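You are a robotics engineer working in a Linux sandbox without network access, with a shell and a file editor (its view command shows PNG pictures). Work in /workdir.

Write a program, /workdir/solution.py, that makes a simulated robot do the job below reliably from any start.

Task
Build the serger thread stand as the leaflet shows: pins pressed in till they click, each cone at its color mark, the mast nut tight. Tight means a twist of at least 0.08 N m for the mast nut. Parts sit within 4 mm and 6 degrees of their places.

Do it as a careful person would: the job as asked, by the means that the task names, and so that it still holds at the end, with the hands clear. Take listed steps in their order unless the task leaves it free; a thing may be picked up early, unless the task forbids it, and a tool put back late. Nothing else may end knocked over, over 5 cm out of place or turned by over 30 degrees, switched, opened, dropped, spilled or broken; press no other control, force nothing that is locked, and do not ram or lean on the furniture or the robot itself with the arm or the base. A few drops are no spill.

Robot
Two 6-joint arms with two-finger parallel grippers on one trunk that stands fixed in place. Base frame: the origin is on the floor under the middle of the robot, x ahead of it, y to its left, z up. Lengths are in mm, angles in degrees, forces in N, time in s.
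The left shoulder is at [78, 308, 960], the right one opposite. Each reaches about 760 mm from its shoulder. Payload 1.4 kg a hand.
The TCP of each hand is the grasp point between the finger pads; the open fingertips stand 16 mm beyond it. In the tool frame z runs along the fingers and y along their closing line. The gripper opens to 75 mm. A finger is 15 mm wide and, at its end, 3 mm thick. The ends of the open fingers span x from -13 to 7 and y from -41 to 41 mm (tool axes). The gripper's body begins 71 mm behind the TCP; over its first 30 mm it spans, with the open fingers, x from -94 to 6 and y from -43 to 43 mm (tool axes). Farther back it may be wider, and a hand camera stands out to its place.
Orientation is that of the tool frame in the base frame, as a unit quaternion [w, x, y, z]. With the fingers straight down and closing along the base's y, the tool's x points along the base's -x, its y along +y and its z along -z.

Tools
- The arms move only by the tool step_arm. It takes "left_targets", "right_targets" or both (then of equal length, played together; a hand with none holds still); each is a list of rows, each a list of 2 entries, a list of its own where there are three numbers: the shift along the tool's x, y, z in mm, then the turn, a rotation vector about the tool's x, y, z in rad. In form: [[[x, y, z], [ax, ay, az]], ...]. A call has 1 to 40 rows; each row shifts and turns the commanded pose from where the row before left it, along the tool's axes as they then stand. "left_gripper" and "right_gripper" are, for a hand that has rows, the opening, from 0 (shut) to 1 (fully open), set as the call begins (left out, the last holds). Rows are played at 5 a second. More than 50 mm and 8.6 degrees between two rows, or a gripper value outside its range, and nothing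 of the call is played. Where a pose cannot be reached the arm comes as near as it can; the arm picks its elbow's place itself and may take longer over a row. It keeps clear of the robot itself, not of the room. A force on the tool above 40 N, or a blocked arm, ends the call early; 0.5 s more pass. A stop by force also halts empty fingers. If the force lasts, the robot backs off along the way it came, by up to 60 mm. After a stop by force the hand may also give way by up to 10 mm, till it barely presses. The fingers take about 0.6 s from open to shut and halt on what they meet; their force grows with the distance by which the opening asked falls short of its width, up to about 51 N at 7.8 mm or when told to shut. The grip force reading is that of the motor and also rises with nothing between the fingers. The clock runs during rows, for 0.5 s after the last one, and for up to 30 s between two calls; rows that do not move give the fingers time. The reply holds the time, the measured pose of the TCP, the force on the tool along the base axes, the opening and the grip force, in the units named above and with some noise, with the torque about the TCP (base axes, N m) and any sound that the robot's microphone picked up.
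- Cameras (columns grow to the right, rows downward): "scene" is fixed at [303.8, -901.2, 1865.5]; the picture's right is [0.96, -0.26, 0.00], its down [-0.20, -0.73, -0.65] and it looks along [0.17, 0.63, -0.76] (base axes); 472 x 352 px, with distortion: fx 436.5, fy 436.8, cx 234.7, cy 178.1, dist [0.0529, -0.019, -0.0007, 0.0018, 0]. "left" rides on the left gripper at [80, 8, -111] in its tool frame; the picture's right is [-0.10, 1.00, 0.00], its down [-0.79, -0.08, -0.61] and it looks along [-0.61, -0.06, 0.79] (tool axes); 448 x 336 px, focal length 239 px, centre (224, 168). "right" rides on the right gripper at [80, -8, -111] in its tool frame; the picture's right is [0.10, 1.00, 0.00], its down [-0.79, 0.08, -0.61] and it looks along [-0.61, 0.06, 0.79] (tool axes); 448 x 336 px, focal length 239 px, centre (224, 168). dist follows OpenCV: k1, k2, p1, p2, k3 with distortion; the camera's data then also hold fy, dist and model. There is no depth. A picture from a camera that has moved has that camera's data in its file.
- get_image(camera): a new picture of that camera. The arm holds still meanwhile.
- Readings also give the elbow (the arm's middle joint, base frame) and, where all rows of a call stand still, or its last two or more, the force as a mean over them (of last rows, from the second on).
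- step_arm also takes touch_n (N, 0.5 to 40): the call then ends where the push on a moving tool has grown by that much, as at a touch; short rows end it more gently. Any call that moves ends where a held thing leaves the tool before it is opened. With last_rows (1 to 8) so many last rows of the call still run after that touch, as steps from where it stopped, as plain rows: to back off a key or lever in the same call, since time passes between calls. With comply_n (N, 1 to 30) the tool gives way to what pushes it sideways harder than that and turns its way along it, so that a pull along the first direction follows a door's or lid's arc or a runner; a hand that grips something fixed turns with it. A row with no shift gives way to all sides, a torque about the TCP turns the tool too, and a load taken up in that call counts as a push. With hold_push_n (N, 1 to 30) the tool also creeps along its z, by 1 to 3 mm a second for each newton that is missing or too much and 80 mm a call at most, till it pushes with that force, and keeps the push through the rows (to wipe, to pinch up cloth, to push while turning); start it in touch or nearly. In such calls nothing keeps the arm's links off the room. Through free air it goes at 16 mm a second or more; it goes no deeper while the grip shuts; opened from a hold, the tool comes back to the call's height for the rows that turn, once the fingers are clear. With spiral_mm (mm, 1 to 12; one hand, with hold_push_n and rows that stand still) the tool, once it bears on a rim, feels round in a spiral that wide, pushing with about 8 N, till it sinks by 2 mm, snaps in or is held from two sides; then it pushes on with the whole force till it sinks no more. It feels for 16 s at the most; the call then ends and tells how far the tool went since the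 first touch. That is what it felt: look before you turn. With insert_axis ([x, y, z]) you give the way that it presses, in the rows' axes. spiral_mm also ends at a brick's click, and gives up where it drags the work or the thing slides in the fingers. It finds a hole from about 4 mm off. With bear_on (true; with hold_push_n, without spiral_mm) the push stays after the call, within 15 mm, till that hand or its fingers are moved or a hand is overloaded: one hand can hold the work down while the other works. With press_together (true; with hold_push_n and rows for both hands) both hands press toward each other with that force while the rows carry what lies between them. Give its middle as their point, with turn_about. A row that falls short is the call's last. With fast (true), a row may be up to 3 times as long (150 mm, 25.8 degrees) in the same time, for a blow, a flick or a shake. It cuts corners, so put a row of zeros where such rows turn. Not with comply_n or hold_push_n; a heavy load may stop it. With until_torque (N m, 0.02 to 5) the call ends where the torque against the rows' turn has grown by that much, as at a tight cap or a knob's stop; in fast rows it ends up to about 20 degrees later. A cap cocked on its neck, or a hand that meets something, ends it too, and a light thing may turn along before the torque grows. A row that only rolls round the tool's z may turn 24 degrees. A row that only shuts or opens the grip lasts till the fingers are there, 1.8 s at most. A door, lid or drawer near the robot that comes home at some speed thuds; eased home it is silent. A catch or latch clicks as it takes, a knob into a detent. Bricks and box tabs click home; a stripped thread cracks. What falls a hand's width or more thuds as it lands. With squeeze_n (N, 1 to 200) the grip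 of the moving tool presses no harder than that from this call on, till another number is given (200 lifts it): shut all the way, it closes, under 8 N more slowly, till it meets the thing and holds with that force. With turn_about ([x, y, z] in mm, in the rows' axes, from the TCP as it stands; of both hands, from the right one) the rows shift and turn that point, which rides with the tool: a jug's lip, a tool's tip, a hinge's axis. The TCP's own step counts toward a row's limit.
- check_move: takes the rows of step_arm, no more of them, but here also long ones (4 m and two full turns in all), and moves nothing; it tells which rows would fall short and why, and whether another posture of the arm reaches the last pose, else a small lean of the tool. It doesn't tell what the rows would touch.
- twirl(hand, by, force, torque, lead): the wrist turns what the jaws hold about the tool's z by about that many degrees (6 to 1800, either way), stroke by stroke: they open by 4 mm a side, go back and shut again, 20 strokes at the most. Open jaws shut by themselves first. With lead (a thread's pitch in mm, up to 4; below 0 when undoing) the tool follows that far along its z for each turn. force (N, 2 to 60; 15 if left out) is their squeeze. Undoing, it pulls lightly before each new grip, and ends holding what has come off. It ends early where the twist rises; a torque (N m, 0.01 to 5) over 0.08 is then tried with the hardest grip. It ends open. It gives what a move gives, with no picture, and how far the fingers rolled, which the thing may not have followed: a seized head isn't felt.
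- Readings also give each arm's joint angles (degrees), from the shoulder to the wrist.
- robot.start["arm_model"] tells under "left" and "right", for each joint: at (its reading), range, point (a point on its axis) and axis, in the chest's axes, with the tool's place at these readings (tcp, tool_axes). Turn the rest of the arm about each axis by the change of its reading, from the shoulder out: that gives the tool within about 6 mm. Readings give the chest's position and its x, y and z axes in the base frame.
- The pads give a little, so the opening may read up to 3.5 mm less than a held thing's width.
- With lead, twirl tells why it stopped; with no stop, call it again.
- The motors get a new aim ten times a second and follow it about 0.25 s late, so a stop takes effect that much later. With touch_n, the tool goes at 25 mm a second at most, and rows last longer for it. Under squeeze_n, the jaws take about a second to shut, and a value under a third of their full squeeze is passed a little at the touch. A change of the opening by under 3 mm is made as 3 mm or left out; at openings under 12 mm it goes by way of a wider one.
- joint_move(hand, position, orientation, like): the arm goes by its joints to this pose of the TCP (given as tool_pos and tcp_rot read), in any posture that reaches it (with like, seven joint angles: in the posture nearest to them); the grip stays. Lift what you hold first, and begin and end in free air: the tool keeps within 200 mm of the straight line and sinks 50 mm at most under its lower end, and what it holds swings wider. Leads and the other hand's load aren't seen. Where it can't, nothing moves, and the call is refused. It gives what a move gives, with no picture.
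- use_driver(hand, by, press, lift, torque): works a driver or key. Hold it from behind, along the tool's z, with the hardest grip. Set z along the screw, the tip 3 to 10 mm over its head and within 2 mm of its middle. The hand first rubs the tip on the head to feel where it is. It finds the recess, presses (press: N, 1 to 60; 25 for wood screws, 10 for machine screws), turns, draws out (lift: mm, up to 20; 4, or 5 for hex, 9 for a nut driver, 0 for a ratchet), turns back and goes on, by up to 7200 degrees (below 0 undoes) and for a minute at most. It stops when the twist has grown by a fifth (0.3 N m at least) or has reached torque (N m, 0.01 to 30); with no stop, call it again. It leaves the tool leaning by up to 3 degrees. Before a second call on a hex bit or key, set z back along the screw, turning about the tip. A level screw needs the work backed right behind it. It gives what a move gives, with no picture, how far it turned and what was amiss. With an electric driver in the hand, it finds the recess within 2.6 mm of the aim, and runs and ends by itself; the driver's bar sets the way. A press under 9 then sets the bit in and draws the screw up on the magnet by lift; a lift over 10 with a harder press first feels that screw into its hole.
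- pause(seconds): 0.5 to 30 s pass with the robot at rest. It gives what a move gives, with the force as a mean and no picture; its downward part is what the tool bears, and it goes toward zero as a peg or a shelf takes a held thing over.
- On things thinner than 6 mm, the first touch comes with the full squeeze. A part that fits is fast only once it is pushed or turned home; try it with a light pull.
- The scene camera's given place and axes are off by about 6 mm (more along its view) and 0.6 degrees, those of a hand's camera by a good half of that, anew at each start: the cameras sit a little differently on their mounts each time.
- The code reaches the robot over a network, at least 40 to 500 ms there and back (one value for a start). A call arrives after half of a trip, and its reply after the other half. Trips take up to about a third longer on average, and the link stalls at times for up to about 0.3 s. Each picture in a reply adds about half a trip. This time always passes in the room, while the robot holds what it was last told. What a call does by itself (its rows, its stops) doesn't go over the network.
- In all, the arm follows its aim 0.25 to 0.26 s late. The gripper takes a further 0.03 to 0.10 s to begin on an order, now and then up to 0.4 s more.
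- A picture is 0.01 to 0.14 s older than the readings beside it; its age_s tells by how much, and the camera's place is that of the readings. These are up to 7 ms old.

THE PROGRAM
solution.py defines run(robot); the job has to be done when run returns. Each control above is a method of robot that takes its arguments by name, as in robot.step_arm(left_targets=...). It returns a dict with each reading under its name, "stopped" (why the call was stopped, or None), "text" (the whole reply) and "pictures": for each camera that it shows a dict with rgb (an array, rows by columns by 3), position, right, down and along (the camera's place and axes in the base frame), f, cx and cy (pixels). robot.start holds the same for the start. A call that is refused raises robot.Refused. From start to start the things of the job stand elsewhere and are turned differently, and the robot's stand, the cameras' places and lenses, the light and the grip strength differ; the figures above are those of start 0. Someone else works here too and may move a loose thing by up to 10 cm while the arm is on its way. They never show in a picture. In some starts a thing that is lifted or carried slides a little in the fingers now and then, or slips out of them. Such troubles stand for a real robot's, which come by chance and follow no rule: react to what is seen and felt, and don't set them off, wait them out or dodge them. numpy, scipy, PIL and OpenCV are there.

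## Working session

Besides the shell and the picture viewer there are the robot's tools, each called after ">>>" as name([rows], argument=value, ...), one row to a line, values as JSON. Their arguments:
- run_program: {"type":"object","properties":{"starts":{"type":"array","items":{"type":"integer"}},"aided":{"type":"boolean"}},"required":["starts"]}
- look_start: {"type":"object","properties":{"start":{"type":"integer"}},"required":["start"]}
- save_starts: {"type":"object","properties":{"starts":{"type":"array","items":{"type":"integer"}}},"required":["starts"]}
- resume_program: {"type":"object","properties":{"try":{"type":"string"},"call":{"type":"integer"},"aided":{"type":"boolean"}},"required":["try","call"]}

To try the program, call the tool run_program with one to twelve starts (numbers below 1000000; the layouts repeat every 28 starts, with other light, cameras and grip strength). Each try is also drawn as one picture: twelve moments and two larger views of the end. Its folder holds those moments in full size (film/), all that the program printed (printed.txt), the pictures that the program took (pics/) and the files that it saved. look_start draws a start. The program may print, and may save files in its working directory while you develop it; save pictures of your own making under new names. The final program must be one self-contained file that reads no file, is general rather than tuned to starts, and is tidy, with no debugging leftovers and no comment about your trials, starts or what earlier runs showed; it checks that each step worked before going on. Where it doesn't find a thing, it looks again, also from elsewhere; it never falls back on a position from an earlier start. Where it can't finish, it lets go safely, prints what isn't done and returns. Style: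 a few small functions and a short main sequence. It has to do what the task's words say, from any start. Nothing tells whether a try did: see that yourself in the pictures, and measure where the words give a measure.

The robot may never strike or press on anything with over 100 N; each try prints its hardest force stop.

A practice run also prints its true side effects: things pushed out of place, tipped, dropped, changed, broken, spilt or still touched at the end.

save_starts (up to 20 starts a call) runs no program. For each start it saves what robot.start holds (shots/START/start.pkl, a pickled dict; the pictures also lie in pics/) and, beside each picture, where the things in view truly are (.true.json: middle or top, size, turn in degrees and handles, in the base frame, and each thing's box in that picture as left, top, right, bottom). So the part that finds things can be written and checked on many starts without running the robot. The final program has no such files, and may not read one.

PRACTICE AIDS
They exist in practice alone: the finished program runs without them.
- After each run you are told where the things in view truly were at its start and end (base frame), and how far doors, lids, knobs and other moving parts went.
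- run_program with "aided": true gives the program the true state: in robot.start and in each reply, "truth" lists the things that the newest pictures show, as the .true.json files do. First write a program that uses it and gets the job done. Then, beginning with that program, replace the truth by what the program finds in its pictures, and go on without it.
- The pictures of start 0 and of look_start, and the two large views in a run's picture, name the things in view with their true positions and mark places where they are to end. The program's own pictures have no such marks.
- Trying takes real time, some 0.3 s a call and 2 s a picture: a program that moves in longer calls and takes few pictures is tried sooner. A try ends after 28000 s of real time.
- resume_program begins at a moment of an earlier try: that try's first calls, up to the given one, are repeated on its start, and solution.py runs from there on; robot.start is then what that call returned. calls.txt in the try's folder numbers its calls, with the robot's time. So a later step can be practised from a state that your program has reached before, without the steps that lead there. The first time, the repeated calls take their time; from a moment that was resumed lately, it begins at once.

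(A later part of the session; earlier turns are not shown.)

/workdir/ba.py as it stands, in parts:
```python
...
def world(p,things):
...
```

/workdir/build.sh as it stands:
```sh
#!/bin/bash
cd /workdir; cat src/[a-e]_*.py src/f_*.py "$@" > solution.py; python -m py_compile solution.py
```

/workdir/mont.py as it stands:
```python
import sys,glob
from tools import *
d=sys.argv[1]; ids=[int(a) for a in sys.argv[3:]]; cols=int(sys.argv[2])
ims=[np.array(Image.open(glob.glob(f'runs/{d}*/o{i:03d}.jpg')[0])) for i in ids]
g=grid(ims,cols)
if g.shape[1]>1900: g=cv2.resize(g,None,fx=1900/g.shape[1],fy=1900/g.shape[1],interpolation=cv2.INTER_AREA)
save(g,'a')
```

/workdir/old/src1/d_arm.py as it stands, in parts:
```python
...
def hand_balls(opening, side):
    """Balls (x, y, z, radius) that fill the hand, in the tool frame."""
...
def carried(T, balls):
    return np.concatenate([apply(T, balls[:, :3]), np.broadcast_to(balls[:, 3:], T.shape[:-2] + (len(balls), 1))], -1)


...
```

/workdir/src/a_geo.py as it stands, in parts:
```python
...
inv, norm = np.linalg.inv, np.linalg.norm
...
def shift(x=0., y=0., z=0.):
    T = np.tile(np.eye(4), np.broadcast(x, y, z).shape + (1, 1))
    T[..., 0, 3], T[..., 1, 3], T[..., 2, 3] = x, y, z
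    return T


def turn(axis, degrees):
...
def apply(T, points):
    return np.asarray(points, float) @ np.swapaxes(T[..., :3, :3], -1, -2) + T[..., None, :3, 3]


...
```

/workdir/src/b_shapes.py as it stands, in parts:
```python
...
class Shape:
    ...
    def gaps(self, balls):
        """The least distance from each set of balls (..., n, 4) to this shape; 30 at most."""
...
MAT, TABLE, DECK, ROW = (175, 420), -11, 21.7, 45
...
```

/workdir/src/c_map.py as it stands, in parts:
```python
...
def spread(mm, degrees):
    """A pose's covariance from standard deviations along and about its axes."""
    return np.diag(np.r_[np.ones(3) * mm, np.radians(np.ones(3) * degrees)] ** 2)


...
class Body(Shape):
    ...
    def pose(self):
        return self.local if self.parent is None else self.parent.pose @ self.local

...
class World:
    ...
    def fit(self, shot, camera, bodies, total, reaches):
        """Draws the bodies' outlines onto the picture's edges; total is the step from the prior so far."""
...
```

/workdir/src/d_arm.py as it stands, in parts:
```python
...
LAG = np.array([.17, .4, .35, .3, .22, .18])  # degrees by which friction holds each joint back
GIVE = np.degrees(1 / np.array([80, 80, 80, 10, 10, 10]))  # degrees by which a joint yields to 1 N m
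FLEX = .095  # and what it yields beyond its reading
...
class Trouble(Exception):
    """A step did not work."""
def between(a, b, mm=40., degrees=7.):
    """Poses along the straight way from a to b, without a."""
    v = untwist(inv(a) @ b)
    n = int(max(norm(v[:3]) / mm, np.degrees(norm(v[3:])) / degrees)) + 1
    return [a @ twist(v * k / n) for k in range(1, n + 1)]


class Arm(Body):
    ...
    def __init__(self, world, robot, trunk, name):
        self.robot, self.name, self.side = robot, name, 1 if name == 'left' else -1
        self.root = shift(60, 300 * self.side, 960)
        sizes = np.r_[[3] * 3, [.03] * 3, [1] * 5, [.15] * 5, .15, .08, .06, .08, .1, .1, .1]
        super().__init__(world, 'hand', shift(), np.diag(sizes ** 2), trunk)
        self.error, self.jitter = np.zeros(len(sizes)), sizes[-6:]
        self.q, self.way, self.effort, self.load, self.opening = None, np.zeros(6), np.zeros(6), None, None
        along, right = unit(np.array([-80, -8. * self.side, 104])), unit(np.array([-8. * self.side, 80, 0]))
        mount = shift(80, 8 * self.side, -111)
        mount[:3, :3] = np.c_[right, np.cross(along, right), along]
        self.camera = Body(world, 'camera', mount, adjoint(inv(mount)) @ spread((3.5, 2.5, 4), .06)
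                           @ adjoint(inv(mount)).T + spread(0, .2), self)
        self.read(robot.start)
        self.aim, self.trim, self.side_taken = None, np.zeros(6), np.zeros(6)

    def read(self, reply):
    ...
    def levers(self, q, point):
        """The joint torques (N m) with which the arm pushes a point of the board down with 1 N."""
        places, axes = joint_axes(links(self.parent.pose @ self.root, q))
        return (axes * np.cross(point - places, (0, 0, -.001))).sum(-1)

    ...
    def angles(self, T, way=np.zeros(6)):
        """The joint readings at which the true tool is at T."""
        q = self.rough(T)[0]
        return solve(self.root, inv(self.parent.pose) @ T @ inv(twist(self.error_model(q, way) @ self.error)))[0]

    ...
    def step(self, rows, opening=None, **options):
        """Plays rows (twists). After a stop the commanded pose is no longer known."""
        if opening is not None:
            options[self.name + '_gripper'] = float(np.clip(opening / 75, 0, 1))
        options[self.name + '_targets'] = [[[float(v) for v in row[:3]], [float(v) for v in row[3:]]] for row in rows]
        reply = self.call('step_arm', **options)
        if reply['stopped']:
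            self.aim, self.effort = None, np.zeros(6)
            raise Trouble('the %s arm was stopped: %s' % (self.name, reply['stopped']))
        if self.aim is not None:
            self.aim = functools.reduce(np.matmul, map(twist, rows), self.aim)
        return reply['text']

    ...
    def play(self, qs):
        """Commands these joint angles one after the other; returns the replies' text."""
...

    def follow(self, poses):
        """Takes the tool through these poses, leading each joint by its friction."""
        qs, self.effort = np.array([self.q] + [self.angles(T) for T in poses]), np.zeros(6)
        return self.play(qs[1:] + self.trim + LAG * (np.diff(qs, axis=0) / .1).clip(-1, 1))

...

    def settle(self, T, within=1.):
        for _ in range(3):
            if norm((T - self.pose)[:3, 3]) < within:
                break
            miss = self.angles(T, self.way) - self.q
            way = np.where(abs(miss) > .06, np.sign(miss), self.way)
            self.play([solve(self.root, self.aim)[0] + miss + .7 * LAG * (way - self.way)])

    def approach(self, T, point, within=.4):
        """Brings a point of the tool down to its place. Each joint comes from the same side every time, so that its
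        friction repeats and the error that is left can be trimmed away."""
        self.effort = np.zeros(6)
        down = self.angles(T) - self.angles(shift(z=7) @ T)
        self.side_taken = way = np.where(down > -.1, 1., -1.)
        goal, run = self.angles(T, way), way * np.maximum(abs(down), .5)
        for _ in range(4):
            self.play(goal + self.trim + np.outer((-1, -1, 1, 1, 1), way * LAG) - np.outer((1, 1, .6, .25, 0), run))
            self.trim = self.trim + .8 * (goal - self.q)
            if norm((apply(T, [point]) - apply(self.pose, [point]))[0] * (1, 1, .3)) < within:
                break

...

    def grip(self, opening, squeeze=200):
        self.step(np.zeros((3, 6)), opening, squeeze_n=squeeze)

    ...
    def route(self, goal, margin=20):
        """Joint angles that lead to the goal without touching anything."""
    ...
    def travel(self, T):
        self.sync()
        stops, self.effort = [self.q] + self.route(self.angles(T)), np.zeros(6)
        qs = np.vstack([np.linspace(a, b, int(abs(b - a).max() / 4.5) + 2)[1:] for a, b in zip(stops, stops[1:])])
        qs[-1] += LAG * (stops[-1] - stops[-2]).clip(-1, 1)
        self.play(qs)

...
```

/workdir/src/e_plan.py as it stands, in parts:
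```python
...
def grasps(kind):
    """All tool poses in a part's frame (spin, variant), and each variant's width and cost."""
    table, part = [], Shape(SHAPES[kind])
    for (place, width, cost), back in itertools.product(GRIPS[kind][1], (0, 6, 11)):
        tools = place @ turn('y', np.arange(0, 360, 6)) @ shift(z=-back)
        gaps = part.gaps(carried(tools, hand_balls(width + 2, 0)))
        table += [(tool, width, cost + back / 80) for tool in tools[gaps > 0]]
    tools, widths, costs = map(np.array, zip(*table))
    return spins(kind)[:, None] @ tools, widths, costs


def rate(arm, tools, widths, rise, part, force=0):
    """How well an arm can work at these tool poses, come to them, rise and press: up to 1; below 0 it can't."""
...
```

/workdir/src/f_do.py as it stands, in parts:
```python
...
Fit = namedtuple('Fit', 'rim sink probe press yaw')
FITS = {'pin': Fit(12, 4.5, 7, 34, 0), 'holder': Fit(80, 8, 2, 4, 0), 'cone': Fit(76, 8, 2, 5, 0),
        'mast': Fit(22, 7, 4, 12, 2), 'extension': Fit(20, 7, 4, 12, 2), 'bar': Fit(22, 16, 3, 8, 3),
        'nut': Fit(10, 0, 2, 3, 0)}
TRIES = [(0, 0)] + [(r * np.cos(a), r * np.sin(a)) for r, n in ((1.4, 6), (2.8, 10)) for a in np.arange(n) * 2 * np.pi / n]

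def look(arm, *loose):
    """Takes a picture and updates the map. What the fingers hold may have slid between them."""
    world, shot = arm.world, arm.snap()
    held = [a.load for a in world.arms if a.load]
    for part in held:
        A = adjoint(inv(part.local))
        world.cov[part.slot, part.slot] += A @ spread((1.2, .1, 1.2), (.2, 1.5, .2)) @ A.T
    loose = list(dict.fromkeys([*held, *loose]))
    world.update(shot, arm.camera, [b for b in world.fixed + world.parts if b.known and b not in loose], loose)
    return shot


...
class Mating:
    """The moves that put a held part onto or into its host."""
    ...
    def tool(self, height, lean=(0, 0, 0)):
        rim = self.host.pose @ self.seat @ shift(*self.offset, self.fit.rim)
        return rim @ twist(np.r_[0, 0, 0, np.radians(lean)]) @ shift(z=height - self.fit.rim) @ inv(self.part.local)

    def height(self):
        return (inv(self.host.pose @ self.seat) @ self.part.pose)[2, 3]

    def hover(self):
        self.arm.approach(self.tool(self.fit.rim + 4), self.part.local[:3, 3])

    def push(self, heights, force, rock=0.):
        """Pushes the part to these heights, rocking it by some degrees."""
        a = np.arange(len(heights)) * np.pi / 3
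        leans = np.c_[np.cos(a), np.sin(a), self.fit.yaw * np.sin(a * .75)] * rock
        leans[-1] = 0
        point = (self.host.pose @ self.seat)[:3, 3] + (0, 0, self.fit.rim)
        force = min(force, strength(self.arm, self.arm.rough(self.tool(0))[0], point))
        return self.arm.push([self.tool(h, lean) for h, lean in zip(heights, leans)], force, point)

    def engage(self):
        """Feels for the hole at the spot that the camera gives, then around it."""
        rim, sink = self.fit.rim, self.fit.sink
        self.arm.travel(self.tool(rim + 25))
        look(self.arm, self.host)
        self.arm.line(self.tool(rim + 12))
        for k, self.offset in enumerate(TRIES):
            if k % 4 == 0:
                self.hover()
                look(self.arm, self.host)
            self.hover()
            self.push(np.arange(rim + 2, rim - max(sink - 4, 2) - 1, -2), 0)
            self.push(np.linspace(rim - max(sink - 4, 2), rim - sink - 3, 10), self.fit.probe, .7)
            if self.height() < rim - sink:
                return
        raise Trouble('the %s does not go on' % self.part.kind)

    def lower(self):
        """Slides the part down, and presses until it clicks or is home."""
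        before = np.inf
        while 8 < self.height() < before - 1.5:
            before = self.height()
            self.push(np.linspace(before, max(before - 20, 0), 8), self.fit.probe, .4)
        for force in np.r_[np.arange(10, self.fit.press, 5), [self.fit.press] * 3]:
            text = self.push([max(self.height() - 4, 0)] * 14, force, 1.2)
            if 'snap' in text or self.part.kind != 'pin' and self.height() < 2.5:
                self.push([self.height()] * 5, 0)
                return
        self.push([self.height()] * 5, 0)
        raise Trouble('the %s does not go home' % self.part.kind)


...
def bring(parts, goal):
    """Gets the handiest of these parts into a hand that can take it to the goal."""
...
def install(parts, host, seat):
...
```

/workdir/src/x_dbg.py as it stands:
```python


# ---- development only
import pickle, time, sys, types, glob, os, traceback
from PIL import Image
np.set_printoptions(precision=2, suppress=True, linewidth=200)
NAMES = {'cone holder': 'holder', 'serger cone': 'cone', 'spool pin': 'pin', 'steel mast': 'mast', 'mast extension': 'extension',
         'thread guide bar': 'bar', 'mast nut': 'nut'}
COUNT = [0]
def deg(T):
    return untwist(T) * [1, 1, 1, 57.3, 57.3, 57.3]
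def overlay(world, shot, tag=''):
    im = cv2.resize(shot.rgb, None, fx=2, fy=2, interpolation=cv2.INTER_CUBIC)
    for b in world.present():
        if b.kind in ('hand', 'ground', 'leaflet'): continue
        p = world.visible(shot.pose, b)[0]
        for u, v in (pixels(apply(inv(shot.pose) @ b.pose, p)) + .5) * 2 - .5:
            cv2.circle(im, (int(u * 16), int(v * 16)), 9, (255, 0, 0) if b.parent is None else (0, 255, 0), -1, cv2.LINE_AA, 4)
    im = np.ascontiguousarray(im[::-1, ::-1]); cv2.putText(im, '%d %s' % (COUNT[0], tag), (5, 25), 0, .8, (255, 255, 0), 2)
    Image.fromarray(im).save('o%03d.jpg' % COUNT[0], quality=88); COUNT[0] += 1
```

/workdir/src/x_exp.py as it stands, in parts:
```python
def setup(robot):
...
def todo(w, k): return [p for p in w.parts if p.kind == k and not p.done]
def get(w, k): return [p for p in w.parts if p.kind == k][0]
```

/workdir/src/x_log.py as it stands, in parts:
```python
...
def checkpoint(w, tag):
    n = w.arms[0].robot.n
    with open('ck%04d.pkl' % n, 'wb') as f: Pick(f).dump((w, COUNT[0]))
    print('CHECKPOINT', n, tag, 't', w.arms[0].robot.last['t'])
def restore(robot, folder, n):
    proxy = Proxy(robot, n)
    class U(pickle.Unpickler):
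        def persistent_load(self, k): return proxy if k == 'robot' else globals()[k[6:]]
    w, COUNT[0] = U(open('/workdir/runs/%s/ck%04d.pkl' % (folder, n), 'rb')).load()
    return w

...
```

>>> run_program(starts=[25], aided=true)

```text
start 25: the program ran to its end; ended at 266 s after 173 calls; force stops 0; side effects: none; picture: runs/015_start25/film.png
truly, at the start (base frame, mm): cone holder middle [424.0, -295.0, 768.0], turned -30.0 degrees; serger cone middle [552.0, 295.0, 803.0], turned 115.0 degrees; cone holder middle [260.0, -104.0, 768.0], turned -33.0 degrees; serger cone middle [455.0, 310.0, 803.0], turned 110.0 degrees; cone holder middle [520.0, -275.0, 768.0], turned -90.0 degrees; serger cone middle [497.0, 215.0, 803.0], turned 179.0 degrees; cone holder middle [520.0, -367.0, 768.0], turned -90.0 degrees; serger cone middle [425.0, 233.0, 803.0], turned -90.0 degrees; steel mast middle [350.0, -260.0, 806.0], turned -90.0 degrees; mast extension middle [350.0, -320.0, 807.0], turned -90.0 degrees; thread guide bar middle [345.0, -20.0, 757.0], turned -89.0 degrees; spool pin middle [345.0, 345.0, 799.0], turned -90.0 degrees; spool pin middle [345.0, 299.0, 799.0], turned -90.0 degrees; spool pin middle [345.0, 253.0, 799.0], turned -90.0 degrees; spool pin middle [345.0, 207.0, 799.0], turned -90.0 degrees; mast nut middle [369.0, -366.0, 759.0], turned 5.0 degrees
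truly, at the end (base frame, mm): cone holder middle [424.0, -295.0, 768.0], turned -30.0 degrees; serger cone middle [552.0, 295.0, 803.0], turned 115.0 degrees; cone holder middle [260.0, -104.0, 768.0], turned -33.0 degrees; serger cone middle [455.0, 310.0, 803.0], turned 110.0 degrees; cone holder middle [520.0, -275.0, 768.0], turned -90.0 degrees; serger cone middle [497.0, 215.0, 803.0], turned 179.0 degrees; cone holder middle [520.0, -367.0, 768.0], turned -90.0 degrees; serger cone middle [425.0, 233.0, 803.0], turned -90.0 degrees; steel mast middle [350.0, -260.0, 806.0], turned -90.0 degrees; mast extension middle [350.0, -320.0, 807.0], turned -90.0 degrees; thread guide bar middle [345.0, -20.0, 757.0], turned -89.0 degrees; spool pin middle [345.0, 345.0, 799.0], turned -90.0 degrees; spool pin middle [345.0, 299.0, 799.0], turned -90.0 degrees; spool pin middle [345.0, 253.0, 799.0], turned -90.0 degrees; spool pin middle [345.0, 207.0, 799.0], turned -90.0 degrees; mast nut middle [369.0, -366.0, 759.0], turned 5.0 degrees
  look 0 #3 left tool [ 0.25 -1.76 -0.97  1.32 -1.36 -2.13] mat 0.92 racks 0.90 base 0.93
  look 1 #5 left tool [ 1.   -0.15 -0.32 -0.1   0.11  0.15] mat 0.89 racks 0.82 base 0.92
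  look 2 #9 right tool [ 0.16  1.79  2.52 -1.81  2.4   1.02] mat 0.93 racks 0.70 base 0.89
  look 3 #11 right tool [ 2.49 -4.05  3.12  0.29  0.26 -0.16] mat 0.76 racks 0.73 base 0.91
down [ 0.    0.53  0.94 -1.46 -0.    0.  ]
A mean [-0.32  0.66 -0.71] sd [0.57 0.42 0.77] q sd [0.07 0.07 0.24 0.21 0.1  0.07] joint sd [0.05 0.09 0.   0.22 0.22 0.1  0.06]
E mean [0.18 1.23 0.72] sd [0.99 0.59 0.93] q sd [0.1  0.17 0.37 0.36 0.17 0.11] joint sd [0.1  0.18 0.   0.37 0.35 0.19 0.09]
E2 mean [-0.5   1.68 -0.91] sd [1.   1.   1.47] q sd [0.14 0.29 0.43 0.31 0.21 0.11] joint sd [0.13 0.29 0.   0.42 0.27 0.23 0.12]
B mean [ 1.48  1.65 -1.52] sd [0.66 0.49 0.87] q sd [0.11 0.16 0.17 0.16 0.18 0.14] joint sd [0.12 0.17 0.   0.18 0.17 0.17 0.13]
V mean [2.88 1.48 0.99] sd [0.43 0.72 0.64] q sd [0.07 0.14 0.27 0.25 0.06 0.05] joint sd [0.05 0.14 0.   0.27 0.24 0.05 0.04]
still mean [2.63 1.55 2.  ] sd [0. 0. 0.] q sd [0. 0. 0. 0. 0. 0.] joint sd [0.   0.05 0.   0.   0.   0.   0.  ]
[460.7, -12.7, 909.8] [0.353, -0.244, 0.9, 0.08] [37.4, 24.0, 0.0, 99.3, 14.7, 96.3, 4.6]
[460.7, -12.7, 909.7] [0.353, -0.244, 0.9, 0.08] [37.4, 24.0, 0.0, 99.3, 14.7, 96.3, 4.6]
[460.7, -12.7, 909.7] [0.353, -0.244, 0.9, 0.08] [37.4, 24.0, 0.0, 99.3, 14.7, 96.3, 4.6]
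-1.50:-2.1 -1.35:-2.1 -1.20:-1.7 -1.05:-1.7 -0.90:-1.7 -0.75:-1.2 -0.60:-1.2 -0.45:-1.2 -0.30:-0.6 -0.15:-0.6 -0.00:-0.6 0.15:-0.6 0.30:-0.1 0.45:-0.1 0.60:-0.1 0.75:-0.1 0.90:0.4 1.05:0.4 1.20:0.4 1.35:0.8 1.50:0.8 1.50:0.8 1.35:0.8 1.20:0.7 1.05:0.7 0.90:0.8 0.75:0.4 0.60:0.4 0.45:0.4 0.30:-0.0 0.15:-0.0 0.00:-0.0 -0.15:-0.3 -0.30:-0.3 -0.45:-0.3 -0.60:-0.7 -0.75:-0.7 -0.90:-1.0 -1.05:-1.0 -1.20:-1.4 -1.35:-1.3 -1.50:-1.3 
-1.00:-0.71 -0.90:-0.72 -0.80:-0.72 -0.70:-0.72 -0.60:-0.53 -0.50:-0.60 -0.40:-0.53 -0.30:-0.40 -0.20:-0.36 -0.10:-0.26 -0.00:-0.14 0.10:-0.00 0.20:-0.00 0.30:-0.00 0.40:0.28 0.50:0.28 0.60:0.40 0.70:0.42 0.80:0.47 0.90:0.70 1.00:0.76 1.00:0.75 0.90:0.75 0.80:0.65 0.70:0.43 0.60:0.48 0.50:0.43 0.40:0.27 0.30:0.34 0.20:0.30 0.10:0.21 0.00:-0.00 -0.10:-0.15 -0.20:-0.30 -0.30:-0.30 -0.40:-0.43 -0.50:-0.49 -0.60:-0.64 -0.70:-0.68 -0.80:-0.86 -0.90:-0.99 -1.00:-1.19
```

```bash
cd /workdir
sed -i 's/def approach(self, T, point, within=.4)/def approach(self, T, point, within=.9)/; s/self.trim = self.trim + .8 \* (goal - self.q)/self.trim = self.trim + .55 * (goal - self.q)/' src/d_arm.py
cat > src/x_run.py <<'E'

def run(robot):
    w = setup(robot); base = w.fixed[2]
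    try:
        mast = install(todo(w, 'mast'), base, shift(ROW, 0, 22)); checkpoint(w, 'mast')
        ext = install(todo(w, 'extension'), mast, shift(z=90)); checkpoint(w, 'ext')
        install(todo(w, 'bar'), ext, inv(ext.pose) @ shift(*ext.pose[:3, 3]) @ shift(z=89.8)); checkpoint(w, 'bar')
    except Trouble: traceback.print_exc(file=sys.stdout)
    for _ in range(60): print()
E
./build.sh src/x_dbg.py src/x_log.py src/x_exp.py src/x_run.py
```

```text
(no output)
```

>>> run_program(starts=[25], aided=true)

```text
start 25: the program ran to its end; ended at 269 s after 138 calls; force stops 0; side effects: none; picture: runs/016_start25/film.png
truly, at the start (base frame, mm): cone holder middle [424.0, -295.0, 768.0], turned -30.0 degrees; serger cone middle [552.0, 295.0, 803.0], turned 115.0 degrees; cone holder middle [260.0, -104.0, 768.0], turned -33.0 degrees; serger cone middle [455.0, 310.0, 803.0], turned 110.0 degrees; cone holder middle [520.0, -275.0, 768.0], turned -90.0 degrees; serger cone middle [497.0, 215.0, 803.0], turned 179.0 degrees; cone holder middle [520.0, -367.0, 768.0], turned -90.0 degrees; serger cone middle [425.0, 233.0, 803.0], turned -90.0 degrees; steel mast middle [350.0, -260.0, 806.0], turned -90.0 degrees; mast extension middle [350.0, -320.0, 807.0], turned -90.0 degrees; thread guide bar middle [345.0, -20.0, 757.0], turned -89.0 degrees; spool pin middle [345.0, 345.0, 799.0], turned -90.0 degrees; spool pin middle [345.0, 299.0, 799.0], turned -90.0 degrees; spool pin middle [345.0, 253.0, 799.0], turned -90.0 degrees; spool pin middle [345.0, 207.0, 799.0], turned -90.0 degrees; mast nut middle [369.0, -366.0, 759.0], turned 5.0 degrees
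truly, at the end (base frame, mm): cone holder middle [424.0, -295.0, 768.0], turned -30.0 degrees; serger cone middle [552.0, 295.0, 803.0], turned 115.0 degrees; cone holder middle [260.0, -104.0, 768.0], turned -33.0 degrees; serger cone middle [455.0, 310.0, 803.0], turned 110.0 degrees; cone holder middle [520.0, -275.0, 768.0], turned -90.0 degrees; serger cone middle [497.0, 215.0, 803.0], turned 179.0 degrees; cone holder middle [520.0, -367.0, 768.0], turned -90.0 degrees; serger cone middle [425.0, 233.0, 803.0], turned -90.0 degrees; steel mast middle [460.0, -20.0, 828.0], turned -89.0 degrees; mast extension middle [460.0, -20.0, 919.0], turned -90.0 degrees; thread guide bar middle [460.0, -20.0, 959.0], turned 90.0 degrees; spool pin middle [345.0, 345.0, 799.0], turned -90.0 degrees; spool pin middle [345.0, 299.0, 799.0], turned -90.0 degrees; spool pin middle [345.0, 253.0, 799.0], turned -90.0 degrees; spool pin middle [345.0, 207.0, 799.0], turned -90.0 degrees; mast nut middle [369.0, -366.0, 759.0], turned 5.0 degrees
1 -0.51  0.02 -0.02  0.03  0.07] mat 0.89 racks 0.80 base 0.95 bar 0.63 | bar [ 0.07  0.   -0.72 -0.17 -0.08  0.02]
   seized bar width 19.2 of 20.2 miss [-0.43 -0.07 -0.32 -0.13 -0.2   0.47]
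  look 26 #107 left tool [ 0.11  0.26  0.09 -0.1   0.03 -0.05] mat 0.88 racks 0.82 base 0.95 bar 0.90 | bar [-0.09 -0.11 -1.18 -0.48  0.23 -0.28]
  look 27 #109 left tool [-0.22  0.23 -2.55 -0.3   0.15  0.76] mat 0.98 racks 0.72 base 0.92 extension 0.30 bar 0.72 | extension [ 0.09 -0.02  0.01  0.02 -0.03 -0.02] | bar [ 0.04  0.08  0.84  0.34 -0.01  0.01]
    hover [0 0] [-0.05 -0.81 25.04  0.07 -0.31 -0.09] calls 3 trim [-0.16 -0.34 -0.26 -0.24  0.02 -0.24]
  look 28 #114 left tool [-0.    0.16 -0.27 -0.12  0.11  0.14] mat 0.96 racks 0.72 base 0.93 extension 0.26 bar 0.82 | extension [-0.05 -0.    0.04  0.    0.01  0.01] | bar [ 0.02 -0.02  0.14  0.04 -0.07  0.05]
    hover [0 0] [-0.28 -0.36 25.1  -0.26  0.01  0.16] calls 1 trim [-0.09 -0.34 -0.28 -0.23 -0.16 -0.2 ]
    push #116 to 10.0 with 0: [-5.95  4.19 20.71  1.54  2.11 -0.4 ] F [ 2.3 -1.2  3.1] open 19.2
    push #117 to 3.0 with 3: [-8.1   5.96 20.68  2.75  3.43 -0.85] F [ 1.4 -1.4  6.3] open 19.2
    hover [1.4 0. ] [ 0.52 -0.03 25.52  0.16 -0.06  0.08] calls 3 trim [-0.03 -0.23 -0.86  0.37 -0.01  0.1 ]
    push #121 to 10.0 with 0: [-1.03 -0.86 11.06 -0.38  0.41  0.26] F [ 1.4 -0.7  0.5] open 19.2
    push #122 to 3.0 with 3: [-4.9   1.63 11.14  1.03  2.11 -0.56] F [-2.8  0.6  4.3] open 19.2
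    hover [0.7  1.21] [ 1.    0.84 26.02  0.15  0.09 -0.15] calls 3 trim [-0.13 -0.22 -0.73  0.29  0.03 -0.02]
    push #126 to 10.0 with 0: [-5.22  4.16 20.85  1.62  2.1  -0.6 ] F [ 4.3 -1.9  3.2] open 19.2
    push #127 to 3.0 with 3: [-7.48  6.29 20.54  2.67  3.72 -1.23] F [-1.7  0.8  5.9] open 19.2
    hover [-0.7   1.21] [-1.15  1.63 27.7   0.05 -0.09  0.01] calls 4 trim [-0.14 -0.22 -0.81  0.22  0.03 -0.17]
    push #132 to 10.0 with 0: [-1.64  0.16 10.91  0.05 -0.02  0.17] F [ 0.3 -1.1  0.1] open 19.2
    push #133 to 3.0 with 3: [-1.23 -0.1   0.59 -0.15 -0.18 -0.13] F [ 1.6 -0.4  3.2] open 19.2
    push #134 to 0.0 with 8: [-1.98  0.76  1.61  0.15  0.05  0.33] F [ 3.2 -1.   8.2] open 19.2
    push #135 to 1.6 with 0: [-1.19  0.75 -0.54  0.12 -0.16 -0.08] F [-3.6  0.6 -1.4] open 19.2
  look 29 #138 left tool [-0.3  -0.02 -0.49 -0.24  0.03  0.12] mat 0.95 racks 0.72 base 0.94 bar 0.76 | bar [-1.75  0.27 -0.   -0.04 -0.33 -0.28]
CHECKPOINT 138 bar t 267.9
```

```bash
cd /workdir; grep -v '^$' runs/016_start25/printed.txt | cut -c1-190 | head -90
```

```text
  look 0 #3 left tool [ 0.3  -1.86 -0.95  1.27 -1.35 -2.12] mat 0.94 racks 0.92 base 0.93
  look 1 #5 left tool [ 0.96 -0.11 -0.24 -0.07  0.14  0.14] mat 0.90 racks 0.84 base 0.92
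  look 2 #9 right tool [-0.18  2.3   2.16 -1.8   2.33  0.97] mat 0.93 racks 0.65 base 0.89
  look 3 #11 right tool [ 3.02 -4.23  3.25  0.37  0.27 -0.32] mat 0.76 racks 0.72 base 0.91
 fetch mast [ -65. -240.    0.] score 0.95 right at [ 0.  0. 80.] dir [ 0.31  0.   -0.95] w 19 ->  
  look 4 #15 right tool [-1.04 -0.15  0.15 -0.01  0.2   0.13] mat 0.99 racks 0.71 base 0.91 mast 0.88 | mast [ 0.03  0.02  0.03  0.01  0.01 -0.  ]
  look 5 #17 right tool [ 0.21 -0.28  0.15  0.02  0.09  0.2 ] mat 0.86 racks 0.76 base 0.86 mast 0.90 | mast [ 0.02 -0.    0.   -0.   -0.   -0.  ]
  look 6 #22 right tool [ 0.2  -0.16  0.38  0.1   0.09  0.  ] mat 0.88 racks 0.76 base 0.89 mast 0.90 | mast [ 0.02  0.01  0.   -0.   -0.   -0.  ]
   seized mast width 17.8 of 18.6 miss [-0.22 -0.34  0.36  0.06 -0.54 -0.32]
  look 7 #25 right tool [ 0.27  0.24  0.25 -0.06  0.1   0.06] mat 0.94 racks 0.84 base 0.89 mast 0.82 | mast [ 0.29 -0.34 -0.1  -0.05 -0.1  -0.18]
  look 8 #27 right tool [ 1.95 -1.73  0.56  0.69  0.02 -0.26] mat 0.97 base 0.96 mast 0.84 | mast [-0.01 -0.04 -0.02 -0.05  0.1   0.03]
    hover [0 0] [-0.03  0.41 26.41  0.21 -0.04  0.19] calls 3 trim [ 0.04  0.09 -0.78  0.31 -0.09  0.07]
  look 9 #32 right tool [-0.61 -2.02  0.48  0.33 -0.    0.01] mat 1.00 base 0.96 mast 0.85 | mast [-0.17 -0.05  0.14 -0.05 -0.03  0.01]
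    hover [0 0] [-1.63  2.81 25.55  0.42  0.15  0.04] calls 4 trim [ 0.03 -0.55  0.2  -0.21 -0.21  0.02]
    push #37 to 20.0 with 0: [-1.15  1.58 21.49  0.25  0.15 -0.15] F [0.  0.7 2.9] open 17.8
    push #38 to 12.0 with 4: [-1.28  3.31 22.33  0.74 -0.2   0.09] F [ 1.4  1.3 11. ] open 17.8
    hover [1.4 0. ] [ 1.45  0.24 26.74  0.18 -0.18 -0.06] calls 1 trim [ 0.13 -0.36 -0.05 -0.01 -0.22 -0.02]
    push #40 to 20.0 with 0: [ 0.83  1.05 20.17  0.16 -0.07 -0.02] F [0.7 2.  3.7] open 17.8
    push #41 to 12.0 with 4: [ 0.78  2.18  2.06 -0.08  0.39 -0.51] F [4.1 2.4 2.9] open 17.8
    push #42 to 0.0 with 10: [ 1.31  3.76  2.11  0.44 -0.3   0.08] F [-2.2 -2.6  9.3] open 17.8
    push #43 to 2.1 with 0: [-0.04  1.09  1.06  0.04  0.15  0.07] F [-7.  -6.3 -2.1] open 17.8
  look 10 #46 right tool [ 0.6  -0.21  0.57  0.09  0.09 -0.04] mat 0.98 base 0.95 mast 0.86 | mast [ 0.37  0.07 -0.42  0.    0.04 -0.05]
CHECKPOINT 46 mast t 82.9
 fetch extension [ -65. -300.   -0.] score 0.95 right at [ 0.  0. 82.] dir [ 0.41  0.   -0.91] w 19 ->  
  look 11 #49 right tool [ 0.2  -0.68  0.33  0.    0.07  0.33] mat 0.93 racks 0.87 base 0.92 extension 0.76 | extension [ 0.02  0.01  0.04 -0.01 -0.02  0.02]
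  look 12 #51 right tool [-0.51 -0.12 -0.26 -0.07 -0.14  0.16] mat 0.86 racks 0.80 base 0.93 extension 0.73 | extension [-0.01  0.02  0.01  0.01  0.02  0.03]
  look 13 #56 right tool [ 0.14  0.5  -0.05 -0.06  0.02 -0.03] mat 0.88 racks 0.80 base 0.97 extension 0.76 | extension [ 0.02 -0.01 -0.   -0.   -0.01  0.11]
   seized extension width 18.4 of 19.4 miss [ 0.66  0.42  0.12 -0.09  0.19  0.09]
  look 14 #60 right tool [-0.28  0.65 -0.16 -0.15 -0.06 -0.01] mat 0.92 racks 0.84 base 0.91 extension 0.80 | extension [ 1.22 -0.26 -0.17 -0.55 -0.13  1.01]
  look 15 #62 right tool [ 1.66  1.28  0.01 -0.09  0.16 -0.2 ] mat 0.99 base 1.00 mast 0.73 extension 0.72 | mast [ 0.01 -0.05 -0.03  0.03  0.02  0.02] | extension [ 0.24  0.1  -0.52  0.04  
    hover [0 0] [ 0.13  0.31 24.24  0.15  0.09  0.03] calls 3 trim [ 0.04 -0.38  0.55 -0.41 -0.11  0.01]
  look 16 #67 right tool [ 0.62 -0.27  0.5   0.11  0.1  -0.15] mat 1.00 base 0.99 mast 0.76 extension 0.73 | mast [ 0.    0.04 -0.04  0.03 -0.   -0.12] | extension [-2.37  0.   -0.43 -0.    
    hover [0 0] [ 0.6   0.31 23.42  0.09 -0.09 -0.26] calls 2 trim [ 0.04 -0.37  0.52 -0.3  -0.1  -0.04]
    push #70 to 18.0 with 0: [-0.03  0.14 17.36  0.1  -0.1  -0.27] F [2.2 1.3 1.4] open 18.4
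    push #71 to 10.0 with 4: [-3.02  1.3   1.49 -0.07  0.86 -0.16] F [7.9 6.5 4.3] open 18.4
    push #72 to 0.0 with 10: [-2.41  2.53  1.71  1.    0.    0.04] F [ 0.9  0.4 10.4] open 18.4
    push #73 to 1.7 with 0: [-0.71  1.67  3.72  0.39 -0.33  0.03] F [-3.9 -5.5 -2.9] open 18.4
  look 17 #76 right tool [ 0.49  0.73 -0.86 -0.15 -0.   -0.04] mat 0.99 base 0.99 extension 0.65 | extension [ 0.24  0.15 -0.    0.09  0.42 -0.17]
CHECKPOINT 76 ext t 136.8
 fetch bar [-70.   0.  -0.] score 0.39 right at [-0. 97. 17.] dir [ 0.  0. -1.] w 20 -> left at [  0. -32.   6.] dir [ 0.    0.81 -0.59] w 20 [-117.  -43.  216.]
  look 18 #79 right tool [ 5.76 -2.93  1.68  0.35  0.75  0.11] mat 0.95 racks 0.78 base 0.97 bar 1.00 | bar [-0.05 -0.01  0.06  0.02  0.    0.01]
  look 19 #83 right tool [ 0.55 -0.58  0.82  0.05  0.13 -0.1 ] mat 1.00 base 0.99 bar 0.99 | bar [-0.02 -0.02  0.04  0.    0.   -0.  ]
  look 20 #88 right tool [-0.05  0.02  0.25 -0.01 -0.02 -0.08] mat 1.00 base 0.87 bar 0.97 | bar [-0.01 -0.01  0.03  0.01  0.   -0.  ]
   seized bar width 19.2 of 20.2 miss [-0.84  0.53 -0.76  0.04 -0.13 -0.03]
  look 21 #92 right tool [ 0.53 -0.72  0.58  0.13  0.12 -0.01] mat 1.00 racks 0.90 base 0.97 bar 0.97 | bar [-0.69  0.46  0.39 -0.01 -0.06 -0.1 ]
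  look 22 #94 right tool [-1.23 -0.9   0.29  0.15 -0.16  0.14] mat 0.84 racks 0.80 base 0.94 bar 0.86 | bar [-0.04  0.15 -0.78  0.3   0.04 -0.  ]
  look 23 #97 left tool [-3.26 -3.65 -1.46  0.39 -0.47  0.03] mat 0.92 racks 0.82 base 0.92 bar 0.87 | bar [-0.22  0.94 -0.22 -0.29  0.22 -0.07]
  look 24 #100 left tool [ 0.53 -0.51  0.8  -0.04  0.02  0.05] mat 0.90 racks 0.73 base 0.95 bar 0.54 | bar [ 0.04 -0.18  0.08 -0.06 -0.06  0.01]
  look 25 #102 left tool [ 0.21 -0.51  0.02 -0.02  0.03  0.07] mat 0.89 racks 0.80 base 0.95 bar 0.63 | bar [ 0.07  0.   -0.72 -0.17 -0.08  0.02]
   seized bar width 19.2 of 20.2 miss [-0.43 -0.07 -0.32 -0.13 -0.2   0.47]
  look 26 #107 left tool [ 0.11  0.26  0.09 -0.1   0.03 -0.05] mat 0.88 racks 0.82 base 0.95 bar 0.90 | bar [-0.09 -0.11 -1.18 -0.48  0.23 -0.28]
  look 27 #109 left tool [-0.22  0.23 -2.55 -0.3   0.15  0.76] mat 0.98 racks 0.72 base 0.92 extension 0.30 bar 0.72 | extension [ 0.09 -0.02  0.01  0.02 -0.03 -0.02] | bar [ 0.04  0.08  0.8
    hover [0 0] [-0.05 -0.81 25.04  0.07 -0.31 -0.09] calls 3 trim [-0.16 -0.34 -0.26 -0.24  0.02 -0.24]
  look 28 #114 left tool [-0.    0.16 -0.27 -0.12  0.11  0.14] mat 0.96 racks 0.72 base 0.93 extension 0.26 bar 0.82 | extension [-0.05 -0.    0.04  0.    0.01  0.01] | bar [ 0.02 -0.02  0.1
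    hover [0 0] [-0.28 -0.36 25.1  -0.26  0.01  0.16] calls 1 trim [-0.09 -0.34 -0.28 -0.23 -0.16 -0.2 ]
    push #116 to 10.0 with 0: [-5.95  4.19 20.71  1.54  2.11 -0.4 ] F [ 2.3 -1.2  3.1] open 19.2
    push #117 to 3.0 with 3: [-8.1   5.96 20.68  2.75  3.43 -0.85] F [ 1.4 -1.4  6.3] open 19.2
    hover [1.4 0. ] [ 0.52 -0.03 25.52  0.16 -0.06  0.08] calls 3 trim [-0.03 -0.23 -0.86  0.37 -0.01  0.1 ]
    push #121 to 10.0 with 0: [-1.03 -0.86 11.06 -0.38  0.41  0.26] F [ 1.4 -0.7  0.5] open 19.2
    push #122 to 3.0 with 3: [-4.9   1.63 11.14  1.03  2.11 -0.56] F [-2.8  0.6  4.3] open 19.2
    hover [0.7  1.21] [ 1.    0.84 26.02  0.15  0.09 -0.15] calls 3 trim [-0.13 -0.22 -0.73  0.29  0.03 -0.02]
    push #126 to 10.0 with 0: [-5.22  4.16 20.85  1.62  2.1  -0.6 ] F [ 4.3 -1.9  3.2] open 19.2
    push #127 to 3.0 with 3: [-7.48  6.29 20.54  2.67  3.72 -1.23] F [-1.7  0.8  5.9] open 19.2
    hover [-0.7   1.21] [-1.15  1.63 27.7   0.05 -0.09  0.01] calls 4 trim [-0.14 -0.22 -0.81  0.22  0.03 -0.17]
    push #132 to 10.0 with 0: [-1.64  0.16 10.91  0.05 -0.02  0.17] F [ 0.3 -1.1  0.1] open 19.2
    push #133 to 3.0 with 3: [-1.23 -0.1   0.59 -0.15 -0.18 -0.13] F [ 1.6 -0.4  3.2] open 19.2
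    push #134 to 0.0 with 8: [-1.98  0.76  1.61  0.15  0.05  0.33] F [ 3.2 -1.   8.2] open 19.2
    push #135 to 1.6 with 0: [-1.19  0.75 -0.54  0.12 -0.16 -0.08] F [-3.6  0.6 -1.4] open 19.2
  look 29 #138 left tool [-0.3  -0.02 -0.49 -0.24  0.03  0.12] mat 0.95 racks 0.72 base 0.94 bar 0.76 | bar [-1.75  0.27 -0.   -0.04 -0.33 -0.28]
CHECKPOINT 138 bar t 267.9
```

```bash
cd /workdir; python mont.py 016_start25 3 8 16 23 25 28 29
```

```text
(no output)
```

View /workdir/v/a.png

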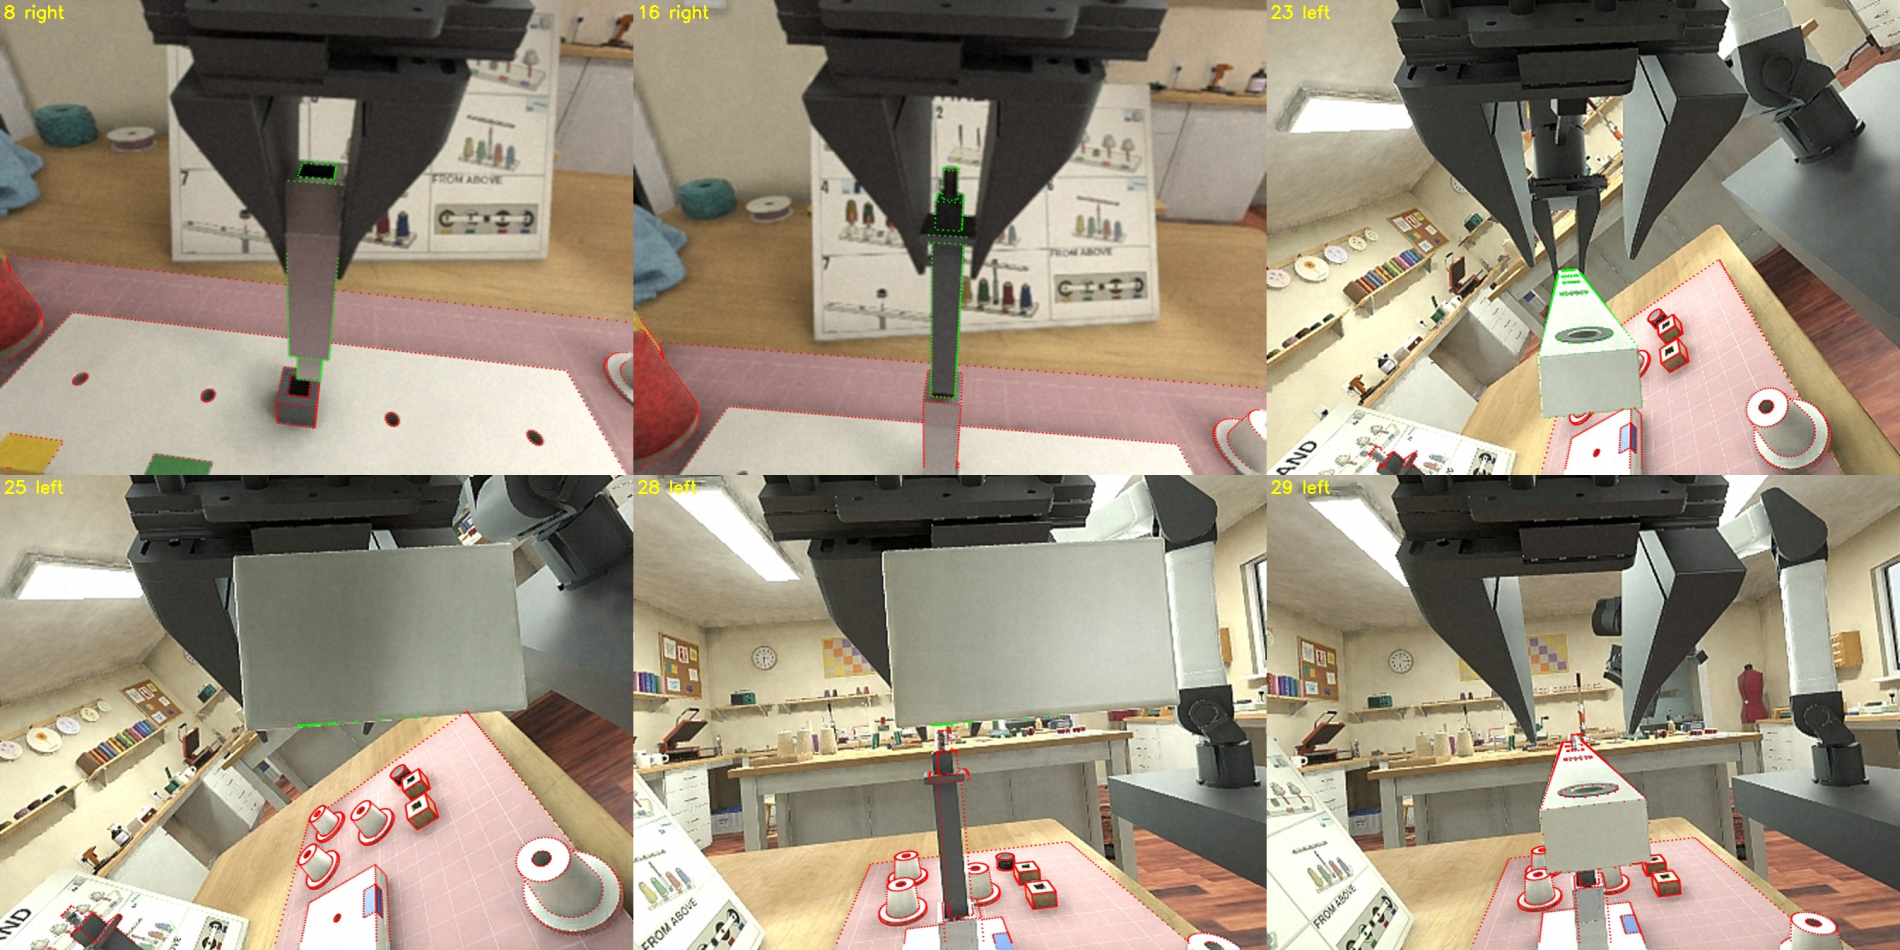

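```bash
cd /workdir
python - <<'E'
p='src/d_arm.py'; s=open(p).read()
a=s.index('    def follow(self'); b=s.index('    def settle')
s=s[:a]+'''    def follow(self, poses, force=0., point=(0, 0, 0)):
        """Takes the tool through these poses while its downward push on a point goes to this force. The joints are
        soft and stick, so each is led by its friction and by what it will yield."""
        qs, commands = [self.angles(T, self.lead) for T in poses], []
        for q, push in zip(qs, np.interp(range(len(qs)), (-1, 3), (self.push, force))):
            self.lead, self.last = (self.lead + (q - self.last) / .15).clip(-1, 1), q
            self.push, self.effort = push, push * self.levers(q, np.array(point))
            commands.append(q + self.trim + LAG * self.lead + (GIVE + FLEX) * self.effort)
        return self.play(commands)

    def line(self, T, mm=12.):
        self.last = self.q
        self.follow(between(self.pose, T, mm))

'''+s[b:]
a=s.index('    def approach(self'); b=s.index('    def grip')
s=s[:a]+'''    def approach(self, T, point, within=.9):
        """Brings a point of the tool down to its place. Each joint comes from the same side every time, so that its
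        friction repeats and the error that is left can be trimmed away."""
        down = self.angles(T) - self.angles(shift(z=7) @ T)
        self.push, self.effort, self.lead = 0, np.zeros(6), np.where(down > -.1, 1., -1.)
        self.last, run = self.angles(T, self.lead), self.lead * np.maximum(abs(down), .5)
        for _ in range(3):
            self.play(self.last + self.trim + np.outer((-1, -1, 1, 1, 1), self.lead * LAG) - np.outer((1, 1, .6, .25, 0), run))
            self.trim = self.trim + .55 * (self.last - self.q)
            if norm((apply(T, [point]) - apply(self.pose, [point]))[0] * (1, 1, .3)) < within:
                break

'''+s[b:]
s=s.replace("self.aim, self.trim, self.side_taken = None, np.zeros(6), np.zeros(6)","self.aim, self.last, self.trim, self.lead, self.push = None, self.q, np.zeros(6), np.zeros(6), 0")
s=s.replace("self.aim, self.effort = None, np.zeros(6)","self.aim, self.push, self.effort = None, 0, np.zeros(6)")
s=s.replace("stops, self.effort = [self.q] + self.route(self.angles(T)), np.zeros(6)","stops, self.push, self.effort = [self.q] + self.route(self.angles(T)), 0, np.zeros(6)")
open(p,'w').write(s)

p='src/f_do.py'; s=open(p).read()
s=s.replace("self.arm.push(","self.arm.follow(").replace("    arm.push(","    arm.follow(")
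s=s.replace("'bar': Fit(22, 16, 3, 8, 3)","'bar': Fit(22, 7, 2, 8, 3)")
a=s.index('TRIES ='); b=s.index('\n\n\ndef look')
s=s[:a].rstrip('\n')+s[b:]
s=s.replace('''    loose = list(dict.fromkeys([*held, *loose]))
''','''    for part in set(loose) & set(world.parts) - set(held):
        world.cov[part.slot, part.slot] += spread(.3, .4)
    loose = list(dict.fromkeys([*held, *loose]))
''')
a=s.index('        for k, self.offset in enumerate(TRIES)'); b=s.index('        for force in np.r_')
s=s[:a]+'''        for k in range(24):
            self.stray(min(.25 * k, 1.8))
            if k % 3 == 0:
                self.hover()
                look(self.arm, self.host)
            self.hover()
            self.push(rim + np.array([2, 0, -2]), 0)
            self.push(np.linspace(rim - 2, rim - sink - 2, 10), self.fit.probe, .7)
            if self.height() < rim - sink:
                return
        raise Trouble('the %s does not go on' % self.part.kind)

    def lower(self):
        """Slides the part down, easing it off and aside where it catches, and presses until it clicks or is home."""
        for k in range(25):
            before = self.height()
            if before < 8:
                break
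            self.push(np.linspace(before, max(before - 18, 0), 9), self.fit.probe, .5)
            if self.height() > before - 2:
                self.stray(1.2)
                self.push([self.height() + 3] * 5 + [self.height() + 1, self.height() - 1], 0)
'''+s[b:]
s=s.replace('''    def hover(self):''','''    def stray(self, mm):
        self.offset = self.arm.world.random.normal(size=2).clip(-2, 2) * mm

    def hover(self):''')
open(p,'w').write(s)

p='src/e_plan.py'; s=open(p).read()
s=s.replace('''        gaps = part.gaps(carried(tools, hand_balls(width + 2, 0)))
''','''        gaps = part.gaps(carried(tools, np.vstack([hand_balls(width + 2, 0), (70, 0, -98, 40)])))
''')
open(p,'w').write(s)
E
cat > src/x_run.py <<'E'

def tr(w, arm, tag):
    r = arm.robot.get_image(camera=arm.name)
    print('   TRUTH', tag, [(t['name'], np.array(t['centre']) - w.o, t['yaw'], t['tilt']) for t in r['truth'] if t['name'] in ('mast nut', 'thread guide bar')])

def run(robot):
    w = restore(robot, '016_start25', 138); ext = get(w, 'extension'); nut = get(w, 'nut')
    for a in w.arms: a.last, a.lead, a.push = a.q, np.zeros(6), 0
    try:
        seat = shift(z=101.8); arm = bring([nut], ext.pose @ seat); m = Mating(arm, ext, seat)
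        A = np.arange(-90, 91, 5.)
        sc = rate(arm, ext.pose @ m.seat @ turn('z', A) @ inv(nut.local), np.full(len(A), 27), 15, nut); print(np.c_[A, sc].T)
        lo, hi = A[sc > .2].min(), A[sc > .2].max(); seat0 = m.seat
        m.seat = seat0 @ turn('z', hi)
        arm.travel(m.tool(35)); look(arm, ext); arm.line(m.tool(22)); m.hover(); look(arm, ext); m.hover(); tr(w, arm, 'hover'); checkpoint(w, 'hover')
        m.push([12, 10, 8], 0); m.push([8, 7, 6, 5, 5, 5, 5], 3, .5); tr(w, arm, 'on')
        P = (ext.pose @ seat)[:3, 3]
        def stroke(a, b, h, force):
            ps = [ext.pose @ seat0 @ turn('z', v) @ shift(z=h) @ inv(nut.local) for v in np.linspace(a, b, int(abs(a - b) / 5) + 2)]
            arm.follow(ps, force, P); print('  stroke', deg(inv(ext.pose @ seat0) @ nut.pose), arm.force, arm.robot.last[arm.name + '_wrist_torque'], arm.opening)
        for k in range(8):
            h = m.height(); stroke(hi, lo, h - 1, 3); tr(w, arm, 'turned'); stroke(lo, lo - .01, h, 0); stroke(lo, lo - .01, h, 0)
            arm.grip(45); tr(w, arm, 'open'); stroke(lo, hi, h, 0); arm.grip(0, 20)
            if k == 0: look(arm)
    except Trouble: traceback.print_exc(file=sys.stdout)
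    for _ in range(2500): print(end=' ')
E
./build.sh src/x_dbg.py src/x_log.py src/x_exp.py src/x_run.py
```

```text
(no output)
```

>>> resume_program(try="016_start25", call=138, aided=true)

```text
start 25: the program ran to its end; ended at 405 s after 64 calls; force stops 0; side effects: stand guide is still touched; stand knob is still touched; picture: runs/017_start25/film.png
truly, at the start (base frame, mm): cone holder middle [424.0, -295.0, 768.0], turned -30.0 degrees; serger cone middle [552.0, 295.0, 803.0], turned 115.0 degrees; cone holder middle [260.0, -104.0, 768.0], turned -33.0 degrees; serger cone middle [455.0, 310.0, 803.0], turned 110.0 degrees; cone holder middle [520.0, -275.0, 768.0], turned -90.0 degrees; serger cone middle [497.0, 215.0, 803.0], turned 179.0 degrees; cone holder middle [520.0, -367.0, 768.0], turned -90.0 degrees; serger cone middle [425.0, 233.0, 803.0], turned -90.0 degrees; steel mast middle [350.0, -260.0, 806.0], turned -90.0 degrees; mast extension middle [350.0, -320.0, 807.0], turned -90.0 degrees; thread guide bar middle [345.0, -20.0, 757.0], turned -89.0 degrees; spool pin middle [345.0, 345.0, 799.0], turned -90.0 degrees; spool pin middle [345.0, 299.0, 799.0], turned -90.0 degrees; spool pin middle [345.0, 253.0, 799.0], turned -90.0 degrees; spool pin middle [345.0, 207.0, 799.0], turned -90.0 degrees; mast nut middle [369.0, -366.0, 759.0], turned 5.0 degrees
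truly, at the end (base frame, mm): cone holder middle [424.0, -295.0, 768.0], turned -30.0 degrees; serger cone middle [552.0, 295.0, 803.0], turned 115.0 degrees; cone holder middle [260.0, -104.0, 768.0], turned -33.0 degrees; serger cone middle [455.0, 310.0, 803.0], turned 110.0 degrees; cone holder middle [520.0, -275.0, 768.0], turned -90.0 degrees; serger cone middle [497.0, 215.0, 803.0], turned 179.0 degrees; cone holder middle [520.0, -367.0, 768.0], turned -90.0 degrees; serger cone middle [425.0, 233.0, 803.0], turned -90.0 degrees; steel mast middle [460.0, -20.0, 828.0], turned -93.0 degrees; mast extension middle [460.0, -21.0, 919.0], turned -94.0 degrees; thread guide bar middle [460.0, -22.0, 959.0], turned 86.0 degrees; spool pin middle [345.0, 345.0, 799.0], turned -90.0 degrees; spool pin middle [345.0, 299.0, 799.0], turned -90.0 degrees; spool pin middle [345.0, 253.0, 799.0], turned -90.0 degrees; spool pin middle [345.0, 207.0, 799.0], turned -90.0 degrees; mast nut middle [459.0, -22.0, 978.0], turned 26.0 degrees
```

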